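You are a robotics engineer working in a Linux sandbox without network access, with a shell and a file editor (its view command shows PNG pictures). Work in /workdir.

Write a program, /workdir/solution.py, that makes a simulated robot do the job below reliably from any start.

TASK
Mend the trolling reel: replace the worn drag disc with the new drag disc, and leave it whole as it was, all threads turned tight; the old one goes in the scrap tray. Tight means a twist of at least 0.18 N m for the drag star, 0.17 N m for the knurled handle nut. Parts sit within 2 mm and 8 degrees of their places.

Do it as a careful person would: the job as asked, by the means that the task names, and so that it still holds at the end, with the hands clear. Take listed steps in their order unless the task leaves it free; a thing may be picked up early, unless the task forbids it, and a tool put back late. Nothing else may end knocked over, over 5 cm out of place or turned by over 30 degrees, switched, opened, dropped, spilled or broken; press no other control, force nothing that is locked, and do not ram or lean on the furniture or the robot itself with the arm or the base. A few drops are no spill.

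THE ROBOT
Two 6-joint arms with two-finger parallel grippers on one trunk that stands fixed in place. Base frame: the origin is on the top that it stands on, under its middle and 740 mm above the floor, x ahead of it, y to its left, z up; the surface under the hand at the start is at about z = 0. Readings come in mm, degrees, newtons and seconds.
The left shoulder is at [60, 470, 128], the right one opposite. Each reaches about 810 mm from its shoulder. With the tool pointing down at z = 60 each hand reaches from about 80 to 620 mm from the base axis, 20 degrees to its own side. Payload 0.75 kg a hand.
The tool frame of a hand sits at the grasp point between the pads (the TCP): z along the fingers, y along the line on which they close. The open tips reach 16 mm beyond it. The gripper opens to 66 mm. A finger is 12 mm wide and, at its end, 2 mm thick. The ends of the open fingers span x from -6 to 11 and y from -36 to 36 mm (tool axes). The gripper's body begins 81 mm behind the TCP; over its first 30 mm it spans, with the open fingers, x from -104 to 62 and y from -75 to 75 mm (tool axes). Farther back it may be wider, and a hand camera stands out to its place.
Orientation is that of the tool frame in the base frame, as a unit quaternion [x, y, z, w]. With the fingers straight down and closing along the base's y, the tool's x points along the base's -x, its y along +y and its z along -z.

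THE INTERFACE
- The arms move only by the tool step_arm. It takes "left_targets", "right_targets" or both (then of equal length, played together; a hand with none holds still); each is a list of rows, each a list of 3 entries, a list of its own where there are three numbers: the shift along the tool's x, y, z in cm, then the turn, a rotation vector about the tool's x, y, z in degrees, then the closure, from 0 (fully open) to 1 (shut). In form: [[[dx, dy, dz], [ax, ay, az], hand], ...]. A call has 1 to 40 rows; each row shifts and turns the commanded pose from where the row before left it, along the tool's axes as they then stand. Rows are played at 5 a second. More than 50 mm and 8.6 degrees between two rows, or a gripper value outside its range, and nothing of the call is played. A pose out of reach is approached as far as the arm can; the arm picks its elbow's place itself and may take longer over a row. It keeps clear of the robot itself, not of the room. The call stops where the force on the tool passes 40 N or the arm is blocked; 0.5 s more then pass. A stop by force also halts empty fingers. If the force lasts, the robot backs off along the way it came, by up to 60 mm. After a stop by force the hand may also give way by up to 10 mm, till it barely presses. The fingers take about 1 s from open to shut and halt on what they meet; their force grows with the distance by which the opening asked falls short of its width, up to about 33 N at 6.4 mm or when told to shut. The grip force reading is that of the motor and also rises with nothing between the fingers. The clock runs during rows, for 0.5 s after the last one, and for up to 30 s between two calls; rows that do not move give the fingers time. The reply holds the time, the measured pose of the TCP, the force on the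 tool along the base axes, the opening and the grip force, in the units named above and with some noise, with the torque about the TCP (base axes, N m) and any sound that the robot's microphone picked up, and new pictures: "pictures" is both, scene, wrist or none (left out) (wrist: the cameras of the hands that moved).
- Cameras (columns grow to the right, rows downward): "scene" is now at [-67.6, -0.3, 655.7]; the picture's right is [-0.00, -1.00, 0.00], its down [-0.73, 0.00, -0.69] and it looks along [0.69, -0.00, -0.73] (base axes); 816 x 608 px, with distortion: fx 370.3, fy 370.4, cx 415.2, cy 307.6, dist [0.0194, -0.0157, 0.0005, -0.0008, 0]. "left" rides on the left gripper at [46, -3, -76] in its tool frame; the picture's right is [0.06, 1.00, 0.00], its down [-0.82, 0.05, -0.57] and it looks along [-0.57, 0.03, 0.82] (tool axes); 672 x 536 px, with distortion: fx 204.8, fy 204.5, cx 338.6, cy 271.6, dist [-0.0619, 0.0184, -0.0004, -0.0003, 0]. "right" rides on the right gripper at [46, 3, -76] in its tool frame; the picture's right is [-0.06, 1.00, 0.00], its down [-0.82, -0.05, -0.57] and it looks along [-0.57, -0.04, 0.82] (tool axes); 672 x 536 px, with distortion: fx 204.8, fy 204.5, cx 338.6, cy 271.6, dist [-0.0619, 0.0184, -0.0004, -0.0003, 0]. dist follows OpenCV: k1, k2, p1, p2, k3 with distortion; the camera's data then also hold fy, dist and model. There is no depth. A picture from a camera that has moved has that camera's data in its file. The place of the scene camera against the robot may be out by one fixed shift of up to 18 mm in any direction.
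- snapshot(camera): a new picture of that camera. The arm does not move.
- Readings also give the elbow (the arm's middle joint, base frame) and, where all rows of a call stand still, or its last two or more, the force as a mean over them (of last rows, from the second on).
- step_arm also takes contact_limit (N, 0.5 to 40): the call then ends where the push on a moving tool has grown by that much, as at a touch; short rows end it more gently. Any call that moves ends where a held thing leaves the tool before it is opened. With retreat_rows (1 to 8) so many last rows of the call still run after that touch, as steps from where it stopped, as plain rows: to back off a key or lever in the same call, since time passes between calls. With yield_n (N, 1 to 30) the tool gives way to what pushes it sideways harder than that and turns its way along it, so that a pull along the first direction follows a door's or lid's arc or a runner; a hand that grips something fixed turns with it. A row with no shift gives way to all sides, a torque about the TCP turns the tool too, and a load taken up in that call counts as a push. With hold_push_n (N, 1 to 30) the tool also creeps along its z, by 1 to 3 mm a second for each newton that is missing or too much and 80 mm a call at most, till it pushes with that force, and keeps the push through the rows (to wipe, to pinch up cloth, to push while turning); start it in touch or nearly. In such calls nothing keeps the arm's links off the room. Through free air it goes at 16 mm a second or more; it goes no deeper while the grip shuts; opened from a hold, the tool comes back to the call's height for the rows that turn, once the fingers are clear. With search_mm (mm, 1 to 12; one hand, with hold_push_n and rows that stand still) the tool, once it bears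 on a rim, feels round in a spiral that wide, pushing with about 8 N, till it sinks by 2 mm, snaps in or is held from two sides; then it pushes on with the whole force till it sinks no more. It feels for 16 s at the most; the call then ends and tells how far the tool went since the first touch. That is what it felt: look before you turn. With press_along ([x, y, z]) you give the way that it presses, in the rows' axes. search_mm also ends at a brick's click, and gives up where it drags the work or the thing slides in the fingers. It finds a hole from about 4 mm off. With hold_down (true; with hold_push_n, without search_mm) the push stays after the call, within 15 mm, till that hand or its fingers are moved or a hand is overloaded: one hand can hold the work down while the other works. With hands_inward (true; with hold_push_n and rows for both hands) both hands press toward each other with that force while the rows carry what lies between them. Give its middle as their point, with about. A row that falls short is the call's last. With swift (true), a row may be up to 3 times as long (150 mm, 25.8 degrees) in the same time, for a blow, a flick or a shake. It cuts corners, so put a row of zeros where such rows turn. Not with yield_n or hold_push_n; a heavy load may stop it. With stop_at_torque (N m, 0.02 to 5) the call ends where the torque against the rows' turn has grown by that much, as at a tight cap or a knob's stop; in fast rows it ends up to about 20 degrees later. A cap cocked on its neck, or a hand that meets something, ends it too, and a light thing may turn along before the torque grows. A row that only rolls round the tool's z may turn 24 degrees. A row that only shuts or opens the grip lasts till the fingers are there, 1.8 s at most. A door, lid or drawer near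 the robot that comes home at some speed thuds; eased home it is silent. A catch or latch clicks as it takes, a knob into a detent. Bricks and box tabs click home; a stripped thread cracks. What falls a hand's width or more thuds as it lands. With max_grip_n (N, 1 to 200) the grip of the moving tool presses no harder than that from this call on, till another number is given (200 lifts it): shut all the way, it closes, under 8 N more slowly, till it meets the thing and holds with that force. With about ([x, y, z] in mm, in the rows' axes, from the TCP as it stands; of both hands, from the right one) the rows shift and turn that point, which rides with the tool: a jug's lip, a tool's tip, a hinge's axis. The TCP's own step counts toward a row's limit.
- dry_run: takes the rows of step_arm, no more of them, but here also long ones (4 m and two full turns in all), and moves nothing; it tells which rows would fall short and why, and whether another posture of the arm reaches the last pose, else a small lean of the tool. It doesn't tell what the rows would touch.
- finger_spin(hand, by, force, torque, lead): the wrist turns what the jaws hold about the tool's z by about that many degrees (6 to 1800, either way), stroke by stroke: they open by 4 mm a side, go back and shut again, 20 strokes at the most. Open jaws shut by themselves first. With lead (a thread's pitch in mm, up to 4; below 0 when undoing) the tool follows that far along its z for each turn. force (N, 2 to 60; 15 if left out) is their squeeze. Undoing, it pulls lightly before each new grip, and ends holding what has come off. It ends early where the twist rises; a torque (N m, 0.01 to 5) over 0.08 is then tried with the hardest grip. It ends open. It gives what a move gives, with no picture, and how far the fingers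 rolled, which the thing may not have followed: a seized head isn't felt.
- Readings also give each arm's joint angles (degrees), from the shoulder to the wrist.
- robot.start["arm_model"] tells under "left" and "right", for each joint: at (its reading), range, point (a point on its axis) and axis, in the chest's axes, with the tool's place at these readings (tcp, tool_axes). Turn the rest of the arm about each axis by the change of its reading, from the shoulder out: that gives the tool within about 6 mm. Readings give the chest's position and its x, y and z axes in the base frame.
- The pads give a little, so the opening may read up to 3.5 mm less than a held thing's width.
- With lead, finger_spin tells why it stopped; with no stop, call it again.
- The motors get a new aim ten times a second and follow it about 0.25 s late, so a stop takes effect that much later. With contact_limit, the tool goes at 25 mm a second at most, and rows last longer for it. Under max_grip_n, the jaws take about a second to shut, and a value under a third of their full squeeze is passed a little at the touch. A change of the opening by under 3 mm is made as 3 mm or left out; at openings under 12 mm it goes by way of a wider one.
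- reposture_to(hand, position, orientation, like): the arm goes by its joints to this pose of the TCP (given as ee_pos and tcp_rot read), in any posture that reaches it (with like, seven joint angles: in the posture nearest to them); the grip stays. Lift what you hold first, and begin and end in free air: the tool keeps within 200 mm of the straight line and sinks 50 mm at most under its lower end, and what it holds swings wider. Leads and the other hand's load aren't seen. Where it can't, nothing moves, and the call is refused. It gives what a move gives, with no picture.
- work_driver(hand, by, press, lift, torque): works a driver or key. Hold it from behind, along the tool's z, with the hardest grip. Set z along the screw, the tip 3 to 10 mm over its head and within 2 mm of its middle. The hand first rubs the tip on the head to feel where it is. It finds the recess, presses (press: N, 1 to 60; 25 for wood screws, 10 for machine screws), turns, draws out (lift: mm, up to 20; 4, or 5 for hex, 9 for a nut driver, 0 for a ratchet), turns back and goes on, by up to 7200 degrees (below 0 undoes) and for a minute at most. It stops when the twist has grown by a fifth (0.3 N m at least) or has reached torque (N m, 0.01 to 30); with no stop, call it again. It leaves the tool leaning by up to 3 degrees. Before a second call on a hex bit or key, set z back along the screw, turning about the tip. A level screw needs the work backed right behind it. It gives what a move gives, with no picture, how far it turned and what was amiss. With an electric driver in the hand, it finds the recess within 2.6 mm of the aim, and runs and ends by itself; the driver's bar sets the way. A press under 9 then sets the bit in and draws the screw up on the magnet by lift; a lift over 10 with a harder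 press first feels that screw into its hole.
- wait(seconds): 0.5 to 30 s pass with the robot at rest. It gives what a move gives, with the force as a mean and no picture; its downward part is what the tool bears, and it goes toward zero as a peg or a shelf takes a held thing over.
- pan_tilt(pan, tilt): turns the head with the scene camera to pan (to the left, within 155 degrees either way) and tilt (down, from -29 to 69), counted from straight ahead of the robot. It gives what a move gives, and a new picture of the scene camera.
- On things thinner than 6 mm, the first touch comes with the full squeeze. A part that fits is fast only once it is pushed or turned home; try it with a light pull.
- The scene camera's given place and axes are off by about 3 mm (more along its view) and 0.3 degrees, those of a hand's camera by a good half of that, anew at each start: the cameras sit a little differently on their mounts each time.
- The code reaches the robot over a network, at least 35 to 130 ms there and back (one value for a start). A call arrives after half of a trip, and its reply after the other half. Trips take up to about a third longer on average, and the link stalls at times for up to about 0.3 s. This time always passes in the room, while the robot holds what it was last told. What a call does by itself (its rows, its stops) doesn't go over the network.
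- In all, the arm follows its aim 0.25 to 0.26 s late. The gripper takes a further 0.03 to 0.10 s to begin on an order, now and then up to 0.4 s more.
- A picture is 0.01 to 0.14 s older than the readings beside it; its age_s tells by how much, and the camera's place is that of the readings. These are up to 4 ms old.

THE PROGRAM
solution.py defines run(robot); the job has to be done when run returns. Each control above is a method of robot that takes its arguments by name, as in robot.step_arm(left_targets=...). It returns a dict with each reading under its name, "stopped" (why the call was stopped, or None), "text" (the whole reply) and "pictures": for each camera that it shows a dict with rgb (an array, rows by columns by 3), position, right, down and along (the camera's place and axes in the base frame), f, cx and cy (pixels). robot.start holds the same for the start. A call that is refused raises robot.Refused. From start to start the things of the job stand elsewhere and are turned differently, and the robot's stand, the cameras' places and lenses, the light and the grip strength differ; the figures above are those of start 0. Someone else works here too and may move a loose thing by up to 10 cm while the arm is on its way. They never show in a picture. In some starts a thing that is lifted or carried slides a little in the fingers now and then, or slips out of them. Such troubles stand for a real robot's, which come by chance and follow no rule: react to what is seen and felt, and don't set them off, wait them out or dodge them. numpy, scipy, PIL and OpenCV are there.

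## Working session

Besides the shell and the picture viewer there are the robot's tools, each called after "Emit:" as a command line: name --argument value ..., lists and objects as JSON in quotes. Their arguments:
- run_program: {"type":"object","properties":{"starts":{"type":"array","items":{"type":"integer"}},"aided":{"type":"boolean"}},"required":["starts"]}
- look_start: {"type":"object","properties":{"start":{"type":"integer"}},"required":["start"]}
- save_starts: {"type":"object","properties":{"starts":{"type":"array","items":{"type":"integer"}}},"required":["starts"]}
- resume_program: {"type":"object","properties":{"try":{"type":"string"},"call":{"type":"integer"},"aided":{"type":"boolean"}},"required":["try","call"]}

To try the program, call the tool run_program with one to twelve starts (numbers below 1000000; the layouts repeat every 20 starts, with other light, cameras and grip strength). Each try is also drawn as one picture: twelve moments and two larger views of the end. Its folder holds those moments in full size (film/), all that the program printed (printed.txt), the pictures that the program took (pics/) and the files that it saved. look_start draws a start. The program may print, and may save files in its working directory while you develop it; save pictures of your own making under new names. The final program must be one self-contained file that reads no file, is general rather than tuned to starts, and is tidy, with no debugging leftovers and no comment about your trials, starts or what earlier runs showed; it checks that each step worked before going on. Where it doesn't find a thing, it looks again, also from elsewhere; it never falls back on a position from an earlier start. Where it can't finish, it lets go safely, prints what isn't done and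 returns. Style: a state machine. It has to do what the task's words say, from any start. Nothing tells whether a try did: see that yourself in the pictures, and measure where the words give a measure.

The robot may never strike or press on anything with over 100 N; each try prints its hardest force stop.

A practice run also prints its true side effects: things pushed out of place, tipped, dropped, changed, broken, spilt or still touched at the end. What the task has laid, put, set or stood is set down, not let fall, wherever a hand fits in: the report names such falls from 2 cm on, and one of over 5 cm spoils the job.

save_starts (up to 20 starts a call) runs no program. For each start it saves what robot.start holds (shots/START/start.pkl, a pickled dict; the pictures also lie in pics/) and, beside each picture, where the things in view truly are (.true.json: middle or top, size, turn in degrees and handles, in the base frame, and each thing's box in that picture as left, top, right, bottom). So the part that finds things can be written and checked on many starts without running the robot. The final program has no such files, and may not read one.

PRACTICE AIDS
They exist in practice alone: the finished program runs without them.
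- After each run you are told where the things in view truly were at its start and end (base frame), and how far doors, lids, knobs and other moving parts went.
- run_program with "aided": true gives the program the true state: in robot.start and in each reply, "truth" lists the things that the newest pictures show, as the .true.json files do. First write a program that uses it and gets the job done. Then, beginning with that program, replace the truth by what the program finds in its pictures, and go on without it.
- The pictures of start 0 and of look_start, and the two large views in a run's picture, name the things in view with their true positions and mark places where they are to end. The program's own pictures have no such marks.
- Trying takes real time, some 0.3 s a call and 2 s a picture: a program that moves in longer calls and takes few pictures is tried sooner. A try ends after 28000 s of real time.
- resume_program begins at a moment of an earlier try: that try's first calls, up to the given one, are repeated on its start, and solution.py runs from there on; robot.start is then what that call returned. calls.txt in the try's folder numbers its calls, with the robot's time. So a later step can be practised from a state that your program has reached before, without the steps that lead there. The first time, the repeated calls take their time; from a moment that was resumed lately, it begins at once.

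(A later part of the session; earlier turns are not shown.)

```bash
cd /workdir && wc -l src/*.py && cat b.sh r.sh lg.sh && cat src/a_head.py src/b_arm.py
```

```text
   54 src/a_head.py
  375 src/b_arm.py
  339 src/c_vision.py
  159 src/d_parts.py
   61 src/e_bench.py
  497 src/f_job.py
   24 src/x1.py
   17 src/x10.py
   20 src/x2.py
   41 src/x3.py
   13 src/x4.py
   25 src/x5.py
   25 src/x6.py
   26 src/x7.py
    9 src/x8.py
   14 src/x9.py
   68 src/x_common.py
    1 src/y_cfg.py
  112 src/z_debug.py
 1880 total
#!/bin/bash
cd /workdir; f=""; for x in "$@"; do f="$f src/$x.py"; done; cat src/a_head.py src/b_arm.py src/c_vision.py src/d_parts.py src/e_bench.py src/f_job.py $f > solution.py; python -m py_compile solution.py
#!/bin/bash
# usage: r.sh run call [state] [stop-expression] [extra files]
cd /workdir
echo "CFG.update(resume=('$1', $2), state=${3:-None}, stop=lambda job, name: ${4:-False})" > src/y_cfg.py
./b.sh z_debug y_cfg "${@:5}"
#!/bin/bash
# usage: lg.sh run [tail lines]
grep -v '^  File\|^    [~^ ]*$\|^Traceback\|^    [a-zA-Z].*(.*)$\|^<run_path' /workdir/runs/$1/log.txt | tail -${2:-30} | cut -c1-${3:-200}
import cv2
import numpy as np
from scipy.spatial.transform import Rotation

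DOWN = np.diag([-1.0, 1.0, -1.0])
UP = np.array([0.0, 0.0, 1.0])
TIP = 16.0
PAD = 3.0
FULL_OPENING = 66.0


class Trouble(Exception):
    """A step did not work."""


class Dropped(Exception):
    """The part has left the fingers."""


def turn(vector):
    return Rotation.from_rotvec(vector, degrees=True).as_matrix()


def angles(matrix):
    return Rotation.from_matrix(matrix).as_rotvec(degrees=True)


def about_z(degrees):
    return turn([0.0, 0.0, degrees])


def wrap(degrees, period=360.0):
    return (degrees + period / 2) % period - period / 2


def yaw_of(hand):
    """Turn of a hand about the vertical, counted from DOWN."""
    return float(np.degrees(np.arctan2(-hand[0, 1], hand[1, 1])))


def lever(arm):
    """How the end of a lever shifts for each degree that it is turned about x, y and z."""
    return np.cross(np.eye(3), arm).T * np.pi / 180


def square_up(matrix):
    u, _, v = np.linalg.svd(matrix)
    return u @ v


def length(vector):
    return float(np.linalg.norm(vector))


# ---------------------------------------------------------------- the arm

JOINTS = [0, 1, 3, 4, 5, 6]
NEAREST = 155.0


class Chain:
    """The arm's nominal geometry."""

    def __init__(self, start, side):
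        model = start["arm_model"][side]
        chest = np.array(start["chest position"])
        chest[:2] = np.where(abs(chest[:2]) < 1, 0, chest[:2])
        self.home = np.array(model["at"])[JOINTS]
        self.limits = np.array(model["range"])[JOINTS]
        self.points = np.array(model["point"])[JOINTS] + chest
        axes = np.array(model["axis"])[JOINTS]
        self.axes = axes / np.linalg.norm(axes, axis=1)[:, None]
        self.tcp = np.array(model["tcp"]) + chest
        self.tool = square_up(np.array(model["tool_axes"]).T)

    def links(self, q):
        turns = turn(self.axes * (q - self.home)[:, None])
        rot, shift = np.eye(3), np.zeros(3)
        points, axes = np.empty((6, 3)), np.empty((6, 3))
        for i in range(6):
            points[i], axes[i] = rot @ self.points[i] + shift, rot @ self.axes[i]
            rot = rot @ turns[i]
            shift = points[i] - rot @ self.points[i]
        return rot @ self.tcp + shift, rot @ self.tool, points, axes

    def pose(self, q):
        return self.links(q)[:2]

    def jacobian(self, q):
        p, _, points, axes = self.links(q)
        return np.vstack([np.cross(axes, p - points).T * np.pi / 180, axes.T])

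    def weight(self, q):
        """Gravity's torque on shoulder and elbow, about a usual value."""
        p, _, points, axes = self.links(q)
        middles = np.array([0.35 * points[1] + 0.65 * points[2], (points[2] + points[4]) / 2, (points[4] + p) / 2])
        loads = np.outer([7.8e-3, 7.4e-3, 7.1e-3], -UP)
        return np.array([np.cross(middles - points[1], loads).sum(0) @ axes[1] - 5.5,
                         np.cross(middles[1:] - points[2], loads[1:]).sum(0) @ axes[2] - 3.4])

    def stretch(self, p):
        """How straight the arm is with the tool pointing down at p: 1 at the end of its reach."""
        shoulder, elbow, wrist = self.points[[1, 2, 4]]
        return length(p + UP * length(self.tcp - wrist) - shoulder) / (length(elbow - shoulder) + length(wrist - elbow))

    def solve(self, p, rot, q, pose=None):
        """Joint angles near q that give the pose, or None."""
        q = np.array(q, float)
        for _ in range(40):
            p_now, rot_now = (pose or self.pose)(q)
            error = np.r_[p - p_now, angles(rot @ rot_now.T)]
            if abs(error).max() < 0.01:
                return q
            step = np.linalg.lstsq(self.jacobian(q), error, rcond=1e-6)[0]
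            q += step * min(1.0, 15.0 / abs(step).max())
        return None


class Calibration:
    """Where hand and camera truly are for given joint readings, learnt from views of the reel and from touch.

    Terms: turn and shift of the arm's foot, joint offsets, joint gains, sag of shoulder and elbow,
    shift and turn of the camera on its mount, and how far red and wood spread in its pictures.
    """

    SPREAD = np.r_[0.8, 0.8, 2.0, 15, 15, 3, 2.5, 1.0, 1.0, 2.5, 2.5, 3.0, [0.4] * 6, 0.15, 0.2,
                   [1.8] * 3, [0.2] * 3, 0.4, 0.4]
    UNMODELLED = np.array([0.3, 0.3, 0.4, 0.08, 0.08, 0.06])

    def __init__(self, chain, mount):
        self.chain, self.mount = chain, mount
        self.terms = np.r_[np.zeros(len(self.SPREAD) - 2), -0.3, -0.3]
        self.prior, self.spread = self.terms.copy(), self.SPREAD.copy()
        self.views, self.touches, self.shifts = [], [], []
        self.anchors, self.weights = np.zeros((0, 3)), np.zeros((0, 6))

    def _hand(self, q):
        x = self.terms
        true_q = q + x[6:12] + x[12:18] * (q - self.chain.home) / 57.3
        true_q[1:3] += x[18:20] * self.chain.weight(q)
        p, rot = self.chain.pose(true_q)
        foot, lean = self.chain.points[0], turn(x[:3])
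        return foot + x[3:6] + lean @ (p - foot), lean @ rot

    def _kernel(self, a, b):
        return np.exp(-((a[:, None] - b[None]) ** 2).sum(-1) / (2 * 90.0 ** 2))

    def hand(self, q):
        p, rot = self._hand(q)
        rest = self._kernel(p[None], self.anchors)[0] @ self.weights
        return p + rest[:3], turn(rest[3:]) @ rot

    def mounted(self):
        return self.mount[0] + self.terms[20:23], turn(self.terms[23:26]) @ self.mount[1]

    def camera(self, q):
        p, rot = self.hand(q)
        offset, tilt = self.mounted()
        return p + rot @ offset, rot @ tilt

    def add_fingers(self, view, width):
        """Take in where a picture shows the open fingers, which tells how the camera sits."""
        shift = camera_shift(view, self.mount, width)
        if shift is not None:
            self.shifts.append(shift)
            self.prior[20:23] = self.terms[20:23] = np.median(self.shifts, axis=0)
            self.spread[20:23] = 0.3, 0.25, 0.9

    def add_view(self, q, camera_p, camera_rot, covariance, spill):
        """Take in a camera pose; covariance is that of the hand's shift and turn, spill their change with the colours'."""
        rot = camera_rot @ self.mount[1].T
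        offset = rot @ self.mount[0]
        optics = np.hstack([np.vstack([rot, np.zeros((3, 3))]), np.vstack([lever(-offset) @ rot, rot]), -spill])
        twins = [i for i, view in enumerate(self.views) if abs(view[0] - q).max() < 4]
        if len(twins) > 1:
            del self.views[twins[0]]
        self.views = self.views[-45:] + [(q.copy(), camera_p - offset, rot, covariance, optics)]
        self._update()

    def add_touch(self, q, height):
        """Take in the TCP's true height."""
        p, rot = self.hand(q)
        self.touches.append((q.copy(), np.r_[p[:2], height], rot, np.diag([50, 50, 0.15, 20, 20, 20]) ** 2, np.zeros((6, 8))))
        self._update()

    def _update(self):
        sights = self.touches + self.views
        n = len(sights)
        self.anchors = np.array([self._hand(sight[0])[0] for sight in sights])
        field = np.kron(self._kernel(self.anchors, self.anchors), np.diag(self.UNMODELLED ** 2))
        trust = np.ones(n)
        for _ in range(2 if n < 4 else 1):
            misses, slopes = zip(*(self._linearise(*sight) for sight in sights))
            slope = np.vstack(slopes)
            gap = np.concatenate(misses) + slope @ (self.terms - self.prior)
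            for _ in range(4):
                total = field + (slope * self.spread ** 2) @ slope.T
                for i, sight in enumerate(sights):
                    total[6 * i:6 * i + 6, 6 * i:6 * i + 6] += sight[3] / trust[i]
                alpha = np.linalg.solve(total, gap)
                scores = np.array([a @ sight[3] @ a / t ** 2 for a, sight, t in zip(alpha.reshape(n, 6), sights, trust)])
                trust = np.minimum(1.0, 10.0 / np.maximum(scores, 1e-6))
            self.terms = self.prior + self.spread ** 2 * (slope.T @ alpha)
        self.weights = alpha.reshape(n, 6) * self.UNMODELLED ** 2

    def _linearise(self, q, seen_p, seen_rot, _, optics):
        p, rot = self._hand(q)
        jac = self.chain.jacobian(q + self.terms[6:12])
        miss = np.r_[seen_p - p, angles(seen_rot @ rot.T)] - optics @ self.terms[20:]
        return miss, np.hstack([np.vstack([lever(p - self.chain.points[0]), np.eye(3)]), np.eye(6, 3),
                                jac, jac * (q - self.chain.home) / 57.3, jac[:, 1:3] * self.chain.weight(q), optics])


class Friction:
    """Per joint: reading = command + bias + sag * load - slack * direction, learnt as the arm moves."""

    def __init__(self):
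        self.x = np.array([[0, 0.22, 0], [0.45, 0.58, 0.2], [0, 0.47, 0], [0, 0.3, 0], [0, 0.2, 0], [0, 0.36, 0]])
        self.cov = np.array([np.diag([0.3, 0.08, 0.06]) ** 2 for _ in range(6)])
        self.cov[[0, 3, 4, 5], 2, 2] = 0

    @staticmethod
    def _rows(load, direction):
        return np.c_[np.ones(6), -direction, [0, load[0], load[1], 0, 0, 0]]

    def lag(self, load, direction):
        return (self._rows(load, direction) * self.x).sum(1)

    def learn(self, load, direction, lag, moved):
        rows = self._rows(load, direction)
        for j in range(6):
            self.cov[j, 0, 0] += 0.03 ** 2
            surprise = lag[j] - rows[j] @ self.x[j]
            if moved[j] or surprise * direction[j] < 0:
                gain = self.cov[j] @ rows[j] / (rows[j] @ self.cov[j] @ rows[j] + 0.1 ** 2)
                self.x[j] += gain * surprise
                self.cov[j] -= np.outer(gain, rows[j] @ self.cov[j])
        self.x[:, 1] = np.clip(self.x[:, 1], 0.05, 1.2)

    def doubt(self):
        self.cov[:, 0, 0] += 0.4 ** 2


class Arm:
    """One arm, moved by true poses of its TCP."""

    def __init__(self, robot, side):
        self.robot, self.side = robot, side
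        self.chain = Chain(robot.start, side)
        self.friction = Friction()
        self.closure = 1 - robot.start[side + "_gripper_width"] / FULL_OPENING
        self.closure = min(1.0, max(0.0, self.closure))
        self.load = self.hold = None
        self.idle_twists, self.sounds = [], []
        self.read(robot.start)
        self.command = self.q.copy()
        self.heading = np.zeros(6)
        p, rot = self.chain.pose(self.q)
        picture = robot.start["pictures"].get(side) or robot.snapshot(camera=side)["pictures"][side]
        view = View(picture)
        self.calibration = Calibration(self.chain, (rot.T @ (view.p - p), rot.T @ view.rot))

    def read(self, reply):
        self.reply = reply
        rough = np.array(reply[self.side + "_joint angles"])[JOINTS]
        p, rot = self.chain.pose(rough)
        read_rot = Rotation.from_quat(reply[self.side + "_tcp_rot"]).as_matrix()
        error = np.r_[np.array(reply[self.side + "_ee_pos"]) - p, angles(read_rot @ rot.T), np.zeros(6)]
        scale = np.r_[[10.0] * 3, [20.0] * 3, [25.0] * 6]
        system = np.vstack([self.chain.jacobian(rough), np.eye(6)]) * scale[:, None]
        self.q = rough + np.linalg.lstsq(system, error * scale, rcond=None)[0]
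        self.width = reply[self.side + "_gripper_width"]
        self.force = np.array(reply.get(self.side + "_mean force", reply[self.side + "_wrist_force"]))
        self.twist = float(np.array(reply[self.side + "_moment"]) @ read_rot[:, 2])

    def pose(self):
        return self.calibration.hand(self.q)

    def within_reach(self, p, stretch=0.97):
        """The point itself, or the nearest at its height towards the arm's foot that the hand gets to."""
        p = np.array(p, float)
        toward = (self.chain.points[0] - p) * [1, 1, 0]
        p[0] = max(p[0], NEAREST)
        while self.stretch(p) > stretch and p[2] < 450:
            p += 5 * toward / length(toward)
        return p

    def stretch(self, p):
        return self.chain.stretch(np.asarray(p, float) + self.chain.pose(self.q)[0] - self.pose()[0])

    def yaw_range(self, p):
        """The least and the greatest yaw that the wrist's roll allows with the hand at p."""
        reach = p - self.chain.points[0]
        middle = np.degrees(np.arctan2(reach[1], reach[0]))
        return middle - 160.0, middle + 160.0

    def joints_for(self, p, rot, near=None):
        q = self.chain.solve(np.asarray(p, float), rot, self.q if near is None else near, self.calibration.hand)
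        if q is None or (q < self.chain.limits[:, 0] + 3).any() or (q > self.chain.limits[:, 1] - 3).any():
            return None
        return q

    def rebase(self):
        """After a call that moved the command by itself: take it to lie where the arm is."""
        self.heading = np.zeros(6)
        self.command = self.q - self.friction.lag(self.chain.weight(self.q), self.heading)
        self.friction.doubt()

    def play(self, commands, still=0, **options):
        """Run joint commands as rows of step_arm; tells whether all were run to the end."""
        rows = []
        for command in commands:
            (p0, rot0), (p1, rot1) = self.chain.pose(self.command), self.chain.pose(command)
            swing = angles(rot0.T @ rot1)
            n = int(max(1, np.ceil(length(p1 - p0) / 48), np.ceil(length(swing) / 8.4)))
            for i in range(n):
                shift = (rot0 @ turn(swing * i / n)).T @ (p1 - p0) / n
                rows.append([(shift / 10).tolist(), (swing / n).tolist(), self.closure])
            self.command = command
        rows += [[[0, 0, 0], [0, 0, 0], self.closure]] * still
        while rows:
            batch, rows = rows[:40], rows[40:]
            if not self.step(batch, **options):
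                return False
        return True

    def step(self, rows, **options):
        self.read(self.robot.step_arm(**{self.side + "_targets": rows}, **options))
        self.sounds += [line for line in self.reply["text"].splitlines() if line.startswith("heard")]
        done = not (self.reply["stopped"] or any("out of reach" in key for key in self.reply))
        if not done:
            self.rebase()
        if self.load and self.width < self.load.width - 4:
            raise Dropped
        return done

    def line(self, points, speed=150.0, spin=40.0):
        """Joint angles, one set a row, along straight lines through poses given as (position, yaw or matrix)."""
        p0, rot0 = self.pose()
        q, path = self.q, []
        for p1, rot1 in points:
            p1 = np.asarray(p1, float)
            if np.isscalar(rot1):
                sweep, rot1 = rot1 - self.yaw(q), about_z(rot1) @ DOWN
            else:
                sweep = wrap(yaw_of(rot1) - yaw_of(rot0))
            lean = angles(rot0.T @ about_z(-sweep) @ rot1)
            n = int(max(1, np.ceil(length(p1 - p0) * 5 / speed), np.ceil((abs(sweep) + length(lean)) * 5 / spin)))
            for f in np.arange(1, n + 1) / n:
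                q = self.joints_for(p0 + f * (p1 - p0), about_z(f * sweep) @ rot0 @ turn(f * lean), q)
                if q is None:
                    return None
                path.append(q)
            p0, rot0 = p1, rot1
        return path

    def yaw(self, q=None):
        """The hand's yaw, not wrapped: it follows the wrist's roll through its whole range."""
        q = self.q if q is None else q
        _, _, points, axes = self.chain.links(q)
        reach = points[4] - points[0]
        rough = np.degrees(np.arctan2(reach[1], reach[0])) + q[5] * np.sign(axes[5, 2])
        return rough + wrap(yaw_of(self.calibration.hand(q)[1]) - rough)

    def follow(self, path, free=True, still=1, **options):
        before, last, commands = self.q, self.q, []
        for q in path:
            self.heading = np.where(abs(q - last) > 0.02, np.sign(q - last), self.heading * (last is not before))
            commands.append(q - self.friction.lag(self.chain.weight(q), self.heading))
            last = q
        heading = self.heading
        done = self.play(commands, still, **options)
        if done and free:
            recent = path[-4] if len(path) > 3 else before
            moved = ((self.q - recent) * heading > 0.12) & ((path[-1] - recent) * heading > 0)
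            self.friction.learn(self.chain.weight(self.q), heading, self.q - self.command, moved)
        return done

    def move(self, *points, speed=150.0, spin=40.0, **options):
        path = self.line(points, speed, spin)
        if path is None:
            raise Trouble("a pose is out of the %s arm's reach" % self.side)
        return self.follow(path, **options)

    def settle(self, p, yaw, within=0.4, tries=4, height=1.0):
        """Close in on a pose in free air; the last bit is made up by the waist and the wrist."""
        rot = about_z(yaw) @ DOWN if np.isscalar(yaw) else yaw
        for _ in range(tries):
            p_now, rot_now = self.pose()
            error = np.r_[p - p_now, angles(rot @ rot_now.T)]
            if length(error[:2]) < within and abs(error[2]) < height and length(error[3:5]) < 0.8 and abs(error[5]) < 1:
                return True
            scale = np.array([10, 10, 2.5 / height, 4, 4, 2])
            system = np.vstack([self.chain.jacobian(self.q) * scale[:, None], np.diag([0.5, 5, 4, 3, 0.5, 0.5])])
            step = np.linalg.lstsq(system, np.r_[error * scale, np.zeros(6)], rcond=None)[0]
            self.follow([self.q + np.where(abs(step) > 0.025, step, 0)])
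        return False

    def roll(self, degrees, rise=0.0, step=23.0, still=0, **options):
        """Turn the hand about the middle of its pads (above zero: anticlockwise from above) while it rises."""
        n = int(max(1, np.ceil(abs(degrees) / step)))
        rows = [[[0, 0, -rise / n / 10], [0, 0, -degrees / n], self.closure]] * n
        rows += [[[0, 0, 0], [0, 0, 0], self.closure]] * still
        p, rot = self.chain.pose(self.command)
        turned = rot @ about_z(-degrees)
        near = self.command + np.r_[np.zeros(5), degrees * np.sign(self.chain.links(self.q)[3][5, 2])]
        self.command = self.chain.solve(p - rot[:, 2] * rise + (rot - turned)[:, 0] * PAD, turned, near)
        done = self.step(rows, about=[PAD, 0, 0], **options)
        if not self.load and abs(degrees) > 90:
            self.idle_twists.append(abs(self.twist))
        return done

    def set_opening(self, width, **options):
        self.closure = float(np.clip(1 - width / FULL_OPENING, 0, 1))
        self.play([], still=2, **options)

    def held(self):
        """The pose of the part in the fingers."""
        p, rot = self.pose()
        return p + rot @ self.hold[0], rot @ self.hold[1]

    def picture(self):
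        reply = self.robot.snapshot(camera=self.side)
        view = View(reply["pictures"][self.side])
        view.p, view.rot = self.calibration.camera(self.q)
        hide_fingers(view, self.calibration.mounted(), self.width)
        return view
```

```bash
cd /workdir && cat src/f_job.py
```

```text
# ---------------------------------------------------------------- the job

EASY_REACH, FULL_REACH = 0.96, 0.988


def grip_point(part, p, yaw):
    """Where the TCP has to be for a grip on the part that lies at p."""
    return p + (part.tips + TIP) * UP - PAD * (about_z(yaw) @ DOWN)[:, 0]


class Job:
    """The state machine: each state is a method that returns the name of the next."""

    def __init__(self, robot):
        self.robot = robot
        self.arms = [Arm(robot, "left"), Arm(robot, "right")]
        self.main = self.helper = self.arm = self.bench = self.part = None
        self.scrapped = False
        self.hand_yaws = {}

    def run(self, state="survey"):
        while state:
            state = getattr(self, state)()

    # ------------------------------------------------------------ moving and looking

    def shape(self):
        arm = self.arm
        points = hand_shape(arm.width)
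        return np.vstack([points, arm.load.body(*arm.hold)[::3]]) if arm.load else points

    def travel(self, goal, yaw):
        """Take the hand to the goal: straight where there is room, else over the top."""
        arm, shape, goal = self.arm, self.shape(), np.asarray(goal, float)
        start = arm.pose()[0], arm.yaw()
        needed = min(14.0, self.bench.room(shape, *start) - 1, self.bench.room(shape, goal, yaw) - 1)
        routes = [[(goal, yaw)]]
        for height in (70.0, 130.0, CRUISE, CRUISE + 25):
            rise, over = (np.r_[p[:2], max(p[2], height)] for p in (start[0], goal))
            routes.append([(arm.within_reach(rise, 0.98), start[1]), (arm.within_reach(over, 0.98), yaw), (goal, yaw)])
        for route in routes:
            if self.bench.room_along(shape, [start] + route) >= needed:
                path = arm.line(route, spin=43.0)
                if path:
                    if not arm.follow(path):
                        raise Trouble("the %s hand was stopped on its way" % arm.side)
                    return
        raise Trouble("the %s hand finds no free way" % arm.side)

    def look(self, rough=False):
        """A picture from the hand; where it shows the reel well, the arm's calibration learns from it."""
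        arm = self.arm
        view = arm.picture()
        if arm.width > FULL_OPENING - 1 and len(arm.calibration.shifts) < 7:
            arm.calibration.add_fingers(view, FULL_OPENING)
        free = view.free.copy()
        if arm.load:
            view.hide(arm.load.body(*arm.held()))
        seen = self.bench.reel.fit(view, arm.pose()[0], rough)
        if seen:
            arm.calibration.add_view(arm.q, *seen)
        view.p, view.rot = arm.calibration.camera(arm.q)
        view.free = free
        return view

    def rest(self):
        side = np.sign(self.arm.chain.points[0, 1])
        goal = np.array([300.0, 450.0 * side, 280.0])
        if abs(self.arm.pose()[0][1] - goal[1]) > 40 or self.arm.pose()[0][2] < 240:
            self.travel(goal, 0.0)

    def use(self, arm):
        """Let this arm work; the other one makes room, and an arm that has not seen the reel yet calibrates on it."""
        if self.arm not in (None, arm):
            self.rest()
        self.arm = arm
        if not arm.calibration.views:
            self.calibrate()

    def calibrate(self):
        arm, reel = self.arm, self.bench.reel
        outward = (arm.chain.points[0] - reel.foot) * [1, 1, 0]
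        outward /= length(outward)
        across, facing = np.cross(UP, outward), np.degrees(np.arctan2(-outward[1], -outward[0]))
        if arm is self.main:
            stops = [(0, 0, 245, 50), (0, 0, 220, -35), (100, -30, 220, 0), (80, 70, 235, 40), (-10, 70, 220, 60),
                     (0, 0, 215, 120), (150, 40, 180, 10)]
        else:
            stops = [(130, 0, 230, 0), (160, 60, 200, -20), (160, -70, 200, 25), (220, 0, 130, 0), (150, 0, 150, 0)]
        arm.set_opening(FULL_OPENING)
        for out, aside, height, veer in stops:
            goal = arm.within_reach(reel.axis(height) + out * outward + aside * across)
            self.travel(goal, facing + veer)
            self.look(rough=len(arm.calibration.views) < 3)
        if len(arm.calibration.views) < 3:
            raise Trouble("the %s hand's camera does not make out the reel" % arm.side)
        if arm is self.main:
            top = grip_point(NUT, reel.axis(NUT.seat + NUT.height - NUT.tips), facing)
            arm.set_opening(12)
            self.travel(top * [1, 1, 0] + CRUISE * UP, facing)
            arm.move((top + 8 * UP, facing), speed=50)
            if not self.feel_height(top, facing):
                raise Trouble("the handle nut is not felt where it was seen")
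            arm.move((top * [1, 1, 0] + CRUISE * UP, facing), speed=60, free=False)

    def stance(self, arm, part, p, rot=None, limit=FULL_REACH, preferred=0.0):
        """The yaw at which the arm best takes or leaves the part at p, or None if there is none."""
        low, high = arm.yaw_range(p)
        if part.period and rot is not None:
            yaws = wrap(heading(rot), part.period) + np.arange(-360, 361, part.period)
        else:
            yaws = preferred + np.arange(-180, 181, 15)
        shape, options = hand_shape(part.opening), []
        for yaw in yaws[(yaws > low) & (yaws < high)]:
            goal = grip_point(part, p, yaw)
            if arm.stretch(goal + 15 * UP) < limit:
                room = self.bench.room(shape, goal, yaw, (part, STAND, TRAY) if p[2] > 2 else (part,))
                options += [(abs(yaw - preferred) + 20 * max(0.0, 12 - room), yaw)] * (room > 2)
        return min(options)[1] if options else None

    def close_on(self, part, p, rot):
        """Shut the fingers on the part and check that they hold it."""
        arm = self.arm
        arm.set_opening(0)
        if abs(arm.width - part.width) > 2.5:
            arm.set_opening(part.opening)
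            return False
        hand_p, hand_rot = arm.pose()
        arm.load, arm.hold = part, (hand_rot.T @ (p - hand_p) * [1, 0, 1], hand_rot.T @ rot)
        return True

    def let_go(self):
        part, self.arm.load = self.arm.load, None
        self.arm.set_opening(part.opening)

    def inspect_load(self, view):
        """Measure how the part sits in the fingers."""
        arm = self.arm
        p, rot = arm.held()
        found = arm.load.locate(view, p, 12, heading(rot), (5, 5, 2, 3, 3))
        if found:
            hand_p, hand_rot = arm.pose()
            arm.hold = hand_rot.T @ (found[0] - hand_p), hand_rot.T @ found[1]
        return found is not None

    def hand_for(self, p, yaw):
        """Where the TCP has to be for the held part to be at p."""
        return p - about_z(yaw) @ DOWN @ self.arm.hold[0]

    def bear_down(self, goal, yaw):
        """Lower the hand towards the goal until it does not follow any more; gives how far above the goal it then is."""
        arm = self.arm
        if arm.pose()[0][2] < goal[2] + 4 or arm.move((goal + 2 * UP, yaw), speed=25, free=False, contact_limit=13):
            for below in np.arange(0.5, 12, 2.5):
                before = arm.pose()[0][2]
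                arm.move((goal - below * UP, yaw), speed=20, free=False, still=2)
                if before - arm.pose()[0][2] < 0.7 and arm.force[2] > 4:
                    break
        return arm.pose()[0][2] - goal[2]

    def feel_height(self, goal, yaw):
        """Touch down with the fingertips, which puts the TCP at the goal's height; tells whether it was there."""
        above = self.bear_down(goal, yaw)
        if abs(above) < 6:
            self.arm.calibration.add_touch(self.arm.q, goal[2])
        return abs(above) < 6

    def ease(self, yaw):
        """Take the push off what the hand bears on."""
        self.arm.move((self.arm.pose()[0] + 0.3 * UP, yaw), free=False)

    # ------------------------------------------------------------ states

    def survey(self):
        views = [View(self.robot.start["pictures"]["scene"])]
        reel = Reel.find(views[0])
        for pan, tilt in ((0, 55), (30, 55), (-30, 55)):
            if reel is None:
                views.append(View(self.robot.pan_tilt(pan=pan, tilt=tilt)["pictures"]["scene"]))
                reel = Reel.find(views[-1])
        if reel is None:
            raise Trouble("the reel is not to be seen")
        self.bench = Bench(reel)
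        self.main, self.helper = self.arms if reel.foot[1] > 0 else self.arms[::-1]
        self.arm = self.helper
        self.rest()
        view = View(self.robot.pan_tilt(pan=0, tilt=60)["pictures"]["scene"])
        for part, level in ((NEW, STAND_TOP), (TRAY, 0.0)):
            found = part.locate(view, np.array([300.0, 0.0, level]), 420)
            if found is None:
                raise Trouble("the %s is not to be seen" % part.name)
            self.bench.lying[part] = found
        self.bench.lying[STAND] = self.bench.lying[NEW][0] * [1, 1, 0], np.eye(3)
        self.use(self.main)
        return "decide"

    def decide(self):
        fitted, wanted = self.bench.fitted, [NEW] + ABOVE_THE_DISC
        if fitted != wanted[:len(fitted)]:
            self.part = fitted[-1]
            return "take_off"
        if not self.scrapped:
            self.part = WORN
            return "fetch"
        if fitted != wanted:
            self.part = wanted[len(fitted)]
            return "fetch"
        return "finish"

    def take_off(self):
        self.use(self.main)
        arm, part, reel = self.arm, self.part, self.bench.reel
        seat, rot = reel.axis(part.seat), about_z(reel.yaw + part.yaw)
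        yaw = wrap(heading(rot), part.period) if part.period else 0.0
        arm.set_opening(part.opening)
        self.travel(grip_point(part, seat, yaw) * [1, 1, 0] + CRUISE * UP, yaw)
        part.locate(self.look(), seat, 8)
        if part.turns:
            seat, rot = self.undo(seat, rot)
            yaw = arm.yaw()
        else:
            self.reach_down(grip_point(part, seat, yaw), yaw)
            if not self.close_on(part, seat, rot):
                raise Trouble("the fingers do not close on the %s" % part.name)
        arm.move((self.hand_for(reel.axis(SHAFT_TOP + 16), yaw), yaw), speed=60, free=False)
        self.bench.fitted.pop()
        return "route"

    def reach_down(self, goal, yaw):
        arm = self.arm
        arm.move((goal + 6 * UP, yaw), speed=80)
        arm.settle(goal + 6 * UP, yaw)
        self.look()
        arm.move((goal, yaw), speed=30)
        arm.settle(goal, yaw)

    def undo(self, p, rot):
        """Turn the threaded part until a light pull lifts it; gives its pose then."""
        arm, part = self.arm, self.part
        low, high = arm.yaw_range(p)
        for stroke in range(int(part.turns * 2) + 4):
            yaw = low + (heading(rot) - low) % part.period if part.period else low
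            goal = grip_point(part, p, yaw)
            if stroke == 0:
                arm.move((goal * [1, 1, 0] + CRUISE * UP, yaw), spin=43)
                self.reach_down(goal, yaw)
            else:
                arm.roll(yaw - arm.yaw())
                arm.settle(goal, yaw, 0.5, 2, 1.0)
            if not self.close_on(part, p, rot):
                raise Trouble("the fingers do not close on the %s" % part.name)
            sweep = high - yaw
            arm.roll(sweep, sweep / 360)
            p, rot = p + sweep / 360 * UP, about_z(sweep) @ rot
            if self.comes_away():
                return p, rot
            self.let_go()
        raise Trouble("the %s does not come off its thread" % part.name)

    def comes_away(self):
        """Pull lightly on the held part; if it stays, the hand is put back."""
        arm = self.arm
        p, yaw = arm.pose()[0], arm.yaw()
        arm.move((p + 6 * UP, yaw), free=False, still=2)
        if arm.pose()[0][2] - p[2] > 2.2:
            return True
        arm.move((p, yaw), free=False)
        return False

    def route(self):
        """Where the part in the hand goes next."""
        arm, part, fitted = self.arm, self.part, self.bench.fitted
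        if part is WORN:
            return "scrap" if self.scrapper() is arm else "hand_over"
        if self.scrapped and fitted + [part] == ([NEW] + ABOVE_THE_DISC)[:len(fitted) + 1]:
            return "put_on" if arm is self.main else "hand_over"
        return "park"

    def scrapper(self):
        tray = self.bench.lying[TRAY][0] + 40 * UP
        return self.main if self.main.stretch(tray) < max(EASY_REACH, self.helper.stretch(tray)) else self.helper

    def park(self):
        reel = self.bench.reel
        side = np.sign(self.main.chain.points[0, 1])
        spots = [np.array([x, reel.foot[1] + side * y, 0.0]) for x in range(200, 351, 10) for y in range(150, 361, 10)]
        spots.sort(key=lambda p: length(p - reel.foot) + abs(p[0] - 260) / 2)
        return self.set_aside(spots, [self.arm])

    def hand_over(self):
        spots = [np.array([x, y, 0.0]) for x in range(150, 401, 10) for y in range(-130, 131, 10)]
        spots.sort(key=lambda p: max(arm.chain.stretch(p + 30 * UP) for arm in self.arms) + 0.002 * max(0, 200 - p[0]))
        return self.set_aside(spots, self.arms)

    def set_aside(self, spots, arms):
        """Set the part down on the first of the spots that is bare and where the arms have room to take it."""
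        arm, part, bench = self.arm, self.part, self.bench
        for margin in (24.0, 8.0):
            taken = []
            for spot in spots:
                if any(length(spot - other) < 30 for other in taken):
                    continue
                outline = np.vstack([part.body(spot, np.eye(3))[::3] * [1, 1, 0], spot])
                if bench.clearance(outline) < margin:
                    continue
                yaws = [self.stance(other, part, spot, np.eye(3) if part.period else None) for other in arms]
                if None in yaws:
                    continue
                yaw = yaws[arms.index(arm)]
                if bench.room(hand_shape(part.opening), grip_point(part, spot, yaw), yaw) < margin / 2:
                    continue
                self.travel(arm.within_reach(self.hand_for(spot + 70 * UP, yaw), 0.98), yaw)
                view = self.look()
                self.inspect_load(view)
                view.hide(part.body(*arm.held()))
                patch = np.vstack([spot + (outline - spot) * (k + 10 / part.reach) for k in np.linspace(0, 1, 8)])
                if view.is_bare(patch)[0]:
                    self.set_down(spot, yaw)
                    return "decide"
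                taken.append(spot)
        raise Trouble("there is no free place for the %s" % part.name)

    def set_down(self, spot, yaw):
        arm, part = self.arm, self.part
        arm.move((self.hand_for(spot + 8 * UP, yaw), yaw), speed=100)
        self.bear_down(self.hand_for(spot, yaw), yaw)
        self.ease(yaw)
        p, rot = arm.held()
        self.let_go()
        self.bench.lying[part] = np.r_[p[:2], spot[2]], about_z(heading(rot))
        self.hand_yaws[part] = yaw
        arm.move((arm.within_reach(arm.pose()[0] + (part.height + 20) * UP, FULL_REACH), yaw), speed=100)
        found = part.locate(self.look(), self.bench.lying[part][0], 15, heading(rot))
        if found is None:
            raise Trouble("the %s does not lie where it was set down" % part.name)
        self.bench.lying[part] = np.r_[found[0][:2], spot[2]], about_z(heading(found[1]))

    def scrap(self):
        arm, bench = self.arm, self.bench
        for _ in range(4):
            middle = bench.lying[TRAY][0]
            self.travel(arm.within_reach(middle + [25, 0, 125], 0.975), 0.0)
            view = self.look()
            self.inspect_load(view)
            view.hide(WORN.body(*arm.held()))
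            found = TRAY.locate(view, middle, 130)
            if found is None:
                raise Trouble("the scrap tray is not to be seen")
            bench.lying[TRAY] = found[0] * [1, 1, 0], about_z(heading(found[1]))
            if length(found[0] - middle) < 25:
                break
        if self.scrapper() is not arm:
            return "hand_over"
        spot = bench.lying[TRAY][0] + TRAY_FLOOR * UP
        self.travel(arm.within_reach(self.hand_for(spot + 35 * UP, 0.0), FULL_REACH), 0.0)
        self.set_down(spot, 0.0)
        self.scrapped = True
        return "decide"

    def fetch(self):
        part, bench = self.part, self.bench
        for _ in range(5):
            p, rot = bench.lying[part]
            first = self.scrapper() if part is WORN else self.main
            second = self.helper if first is self.main else self.main
            choices = [(first, 0.975), (second, 0.975), (first, FULL_REACH), (second, FULL_REACH)]
            choices = [(arm, self.stance(arm, part, p, rot, limit, self.hand_yaws.get(part, 0.0))) for arm, limit in choices]
            arm, yaw = next((choice for choice in choices if choice[1] is not None), (None, None))
            if arm is None:
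                raise Trouble("no hand gets at the %s" % part.name)
            self.use(arm)
            arm.set_opening(part.opening)
            if self.approach(yaw):
                del bench.lying[part]
                arm.move((arm.within_reach(arm.pose()[0] + 35 * UP, FULL_REACH), arm.yaw()), speed=70, free=False)
                self.inspect_load(self.look())
                return "route"
        raise Trouble("the %s cannot be picked up" % part.name)

    def approach(self, yaw):
        """Come down on the lying part, looking on the way, and grip it; False if it was not as expected."""
        arm, part, bench = self.arm, self.part, self.bench
        for height, tolerance in ((65.0, 20.0), (part.height - part.tips + 6, 4.0)):
            p, rot = bench.lying[part]
            goal = arm.within_reach(grip_point(part, p, yaw) + height * UP, FULL_REACH)
            if height == 65.0:
                self.travel(goal, yaw)
            else:
                arm.move((goal, yaw), speed=100)
            view = self.look()
            found = part.locate(view, p, 20, heading(rot)) or part.locate(view, p, 125)
            if found is None:
                raise Trouble("the %s is not to be seen" % part.name)
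            veer = wrap(heading(found[1]) - heading(rot), part.period) if part.period else 0.0
            bench.lying[part] = np.r_[found[0][:2], p[2]], about_z(heading(rot) + veer)
            if part is NEW and p[2] > 10:
                bench.lying[STAND] = found[0] * [1, 1, 0], np.eye(3)
            if length((found[0] - p)[:2]) > tolerance or abs(veer) > 10:
                return False
            yaw += veer
        p, rot = bench.lying[part]
        goal = grip_point(part, p, yaw)
        arm.move((goal + 4 * UP, yaw), speed=40)
        arm.settle(goal + 4 * UP, yaw, 0.5, 3, 1.5)
        if p[2] < 2 and not self.feel_height(goal + (part.flange - part.tips) * UP, yaw):
            return False
        arm.move((goal, yaw), speed=20, free=False)
        return self.close_on(part, p, rot)

    def put_on(self):
        arm, part, reel = self.arm, self.part, self.bench.reel
        low, high = arm.yaw_range(reel.foot)
        arm.sounds.clear()
        yaw = high if part.turns else 0.0
        if part is CRANK:
            yaw = wrap(reel.yaw + part.yaw, 180) + wrap(arm.yaw() - heading(arm.held()[1]), 180)
        self.travel(self.hand_for(reel.axis(SHAFT_TOP + 20), yaw), yaw)
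        self.inspect_load(self.look())
        goal = self.hand_for(reel.axis(SHAFT_TOP + 4), yaw)
        arm.move((goal, yaw), speed=50)
        arm.settle(goal, yaw)
        above = self.bear_down(self.hand_for(reel.axis(part.seat + part.turns), yaw), yaw)
        if above > 2.5:
            raise Trouble("the %s does not go down the shaft" % part.name)
        if part.turns:
            return "screw"
        self.ease(yaw)
        self.let_go()
        self.bench.fitted.append(part)
        return "press_home" if part is COVER else "withdraw"

    def withdraw(self):
        arm = self.arm
        arm.move((arm.pose()[0] + 20 * UP, arm.yaw()), speed=60)
        self.look()
        arm.move((arm.pose()[0] * [1, 1, 0] + CRUISE * UP, arm.yaw()), speed=100)
        return "decide"

    def press_home(self):
        """Push the cover onto its catch with both fingertips."""
        arm, yaw = self.arm, self.arm.yaw()
        top = grip_point(COVER, self.bench.reel.axis(COVER.seat + COVER.height - COVER.tips), yaw)
        arm.move((top + 6 * UP, yaw), speed=60)
        arm.set_opening(34)
        arm.settle(top + 5 * UP, yaw)
        for depth in range(3, 22, 2):
            if any("snap" in sound for sound in arm.sounds) or arm.force[2] > 33:
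                break
            arm.move((top - depth * UP, yaw), speed=20, free=False, still=2)
        arm.move((top + 3 * UP, yaw), speed=40, free=False)
        if not any("snap" in sound for sound in arm.sounds):
            raise Trouble("the gear cover does not snap home")
        return "withdraw"

    def screw(self):
        arm, part, reel = self.arm, self.part, self.bench.reel
        low, high = arm.yaw_range(reel.foot)
        rot, turned = about_z(heading(arm.held()[1])), 0.0
        for stroke in range(int(part.turns * 2) + 6):
            before = arm.yaw()
            brisk = max(0.0, min(before - low, 360 * (part.turns - 0.5) - turned))
            free = brisk < 10 or arm.roll(-brisk, -brisk / 360, stop_at_torque=0.12)
            if free and arm.yaw() - low > 10:
                free = arm.roll(low - arm.yaw(), (low - arm.yaw()) / 360, 8.0, stop_at_torque=0.12)
            tight = not free and self.tighten(low - 10)
            turned += before - arm.yaw()
            rot = about_z(arm.yaw() - before) @ rot
            if stroke == 0 and self.comes_away():
                raise Trouble("the %s does not take its thread" % part.name)
            self.let_go()
            if tight:
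                self.bench.fitted.append(part)
                return "withdraw"
            p = reel.axis(part.seat + max(0.0, part.turns - turned / 360))
            yaw = high - (high - heading(rot)) % part.period if part.period else high
            arm.roll(yaw - arm.yaw())
            arm.settle(grip_point(part, p, yaw), yaw, 0.5, 3, 0.8)
            if not self.close_on(part, p, rot):
                raise Trouble("the fingers do not close on the %s" % part.name)
        raise Trouble("the %s does not get tight" % part.name)

    def tighten(self, last_yaw):
        """Turn on in small steps until the twist, less the wrist's own friction, is well above what is asked."""
        arm, twists = self.arm, []
        while arm.yaw() > last_yaw and len(twists) < 25:
            arm.roll(-2.5, still=2)
            twists.append(-arm.twist - np.mean(arm.idle_twists))
            if len(twists) > 1 and min(twists[-2:]) > 1.6 * self.part.tight:
                return True
        return False

    def finish(self):
        self.rest()


def run(robot):
    Job(robot).run()
```

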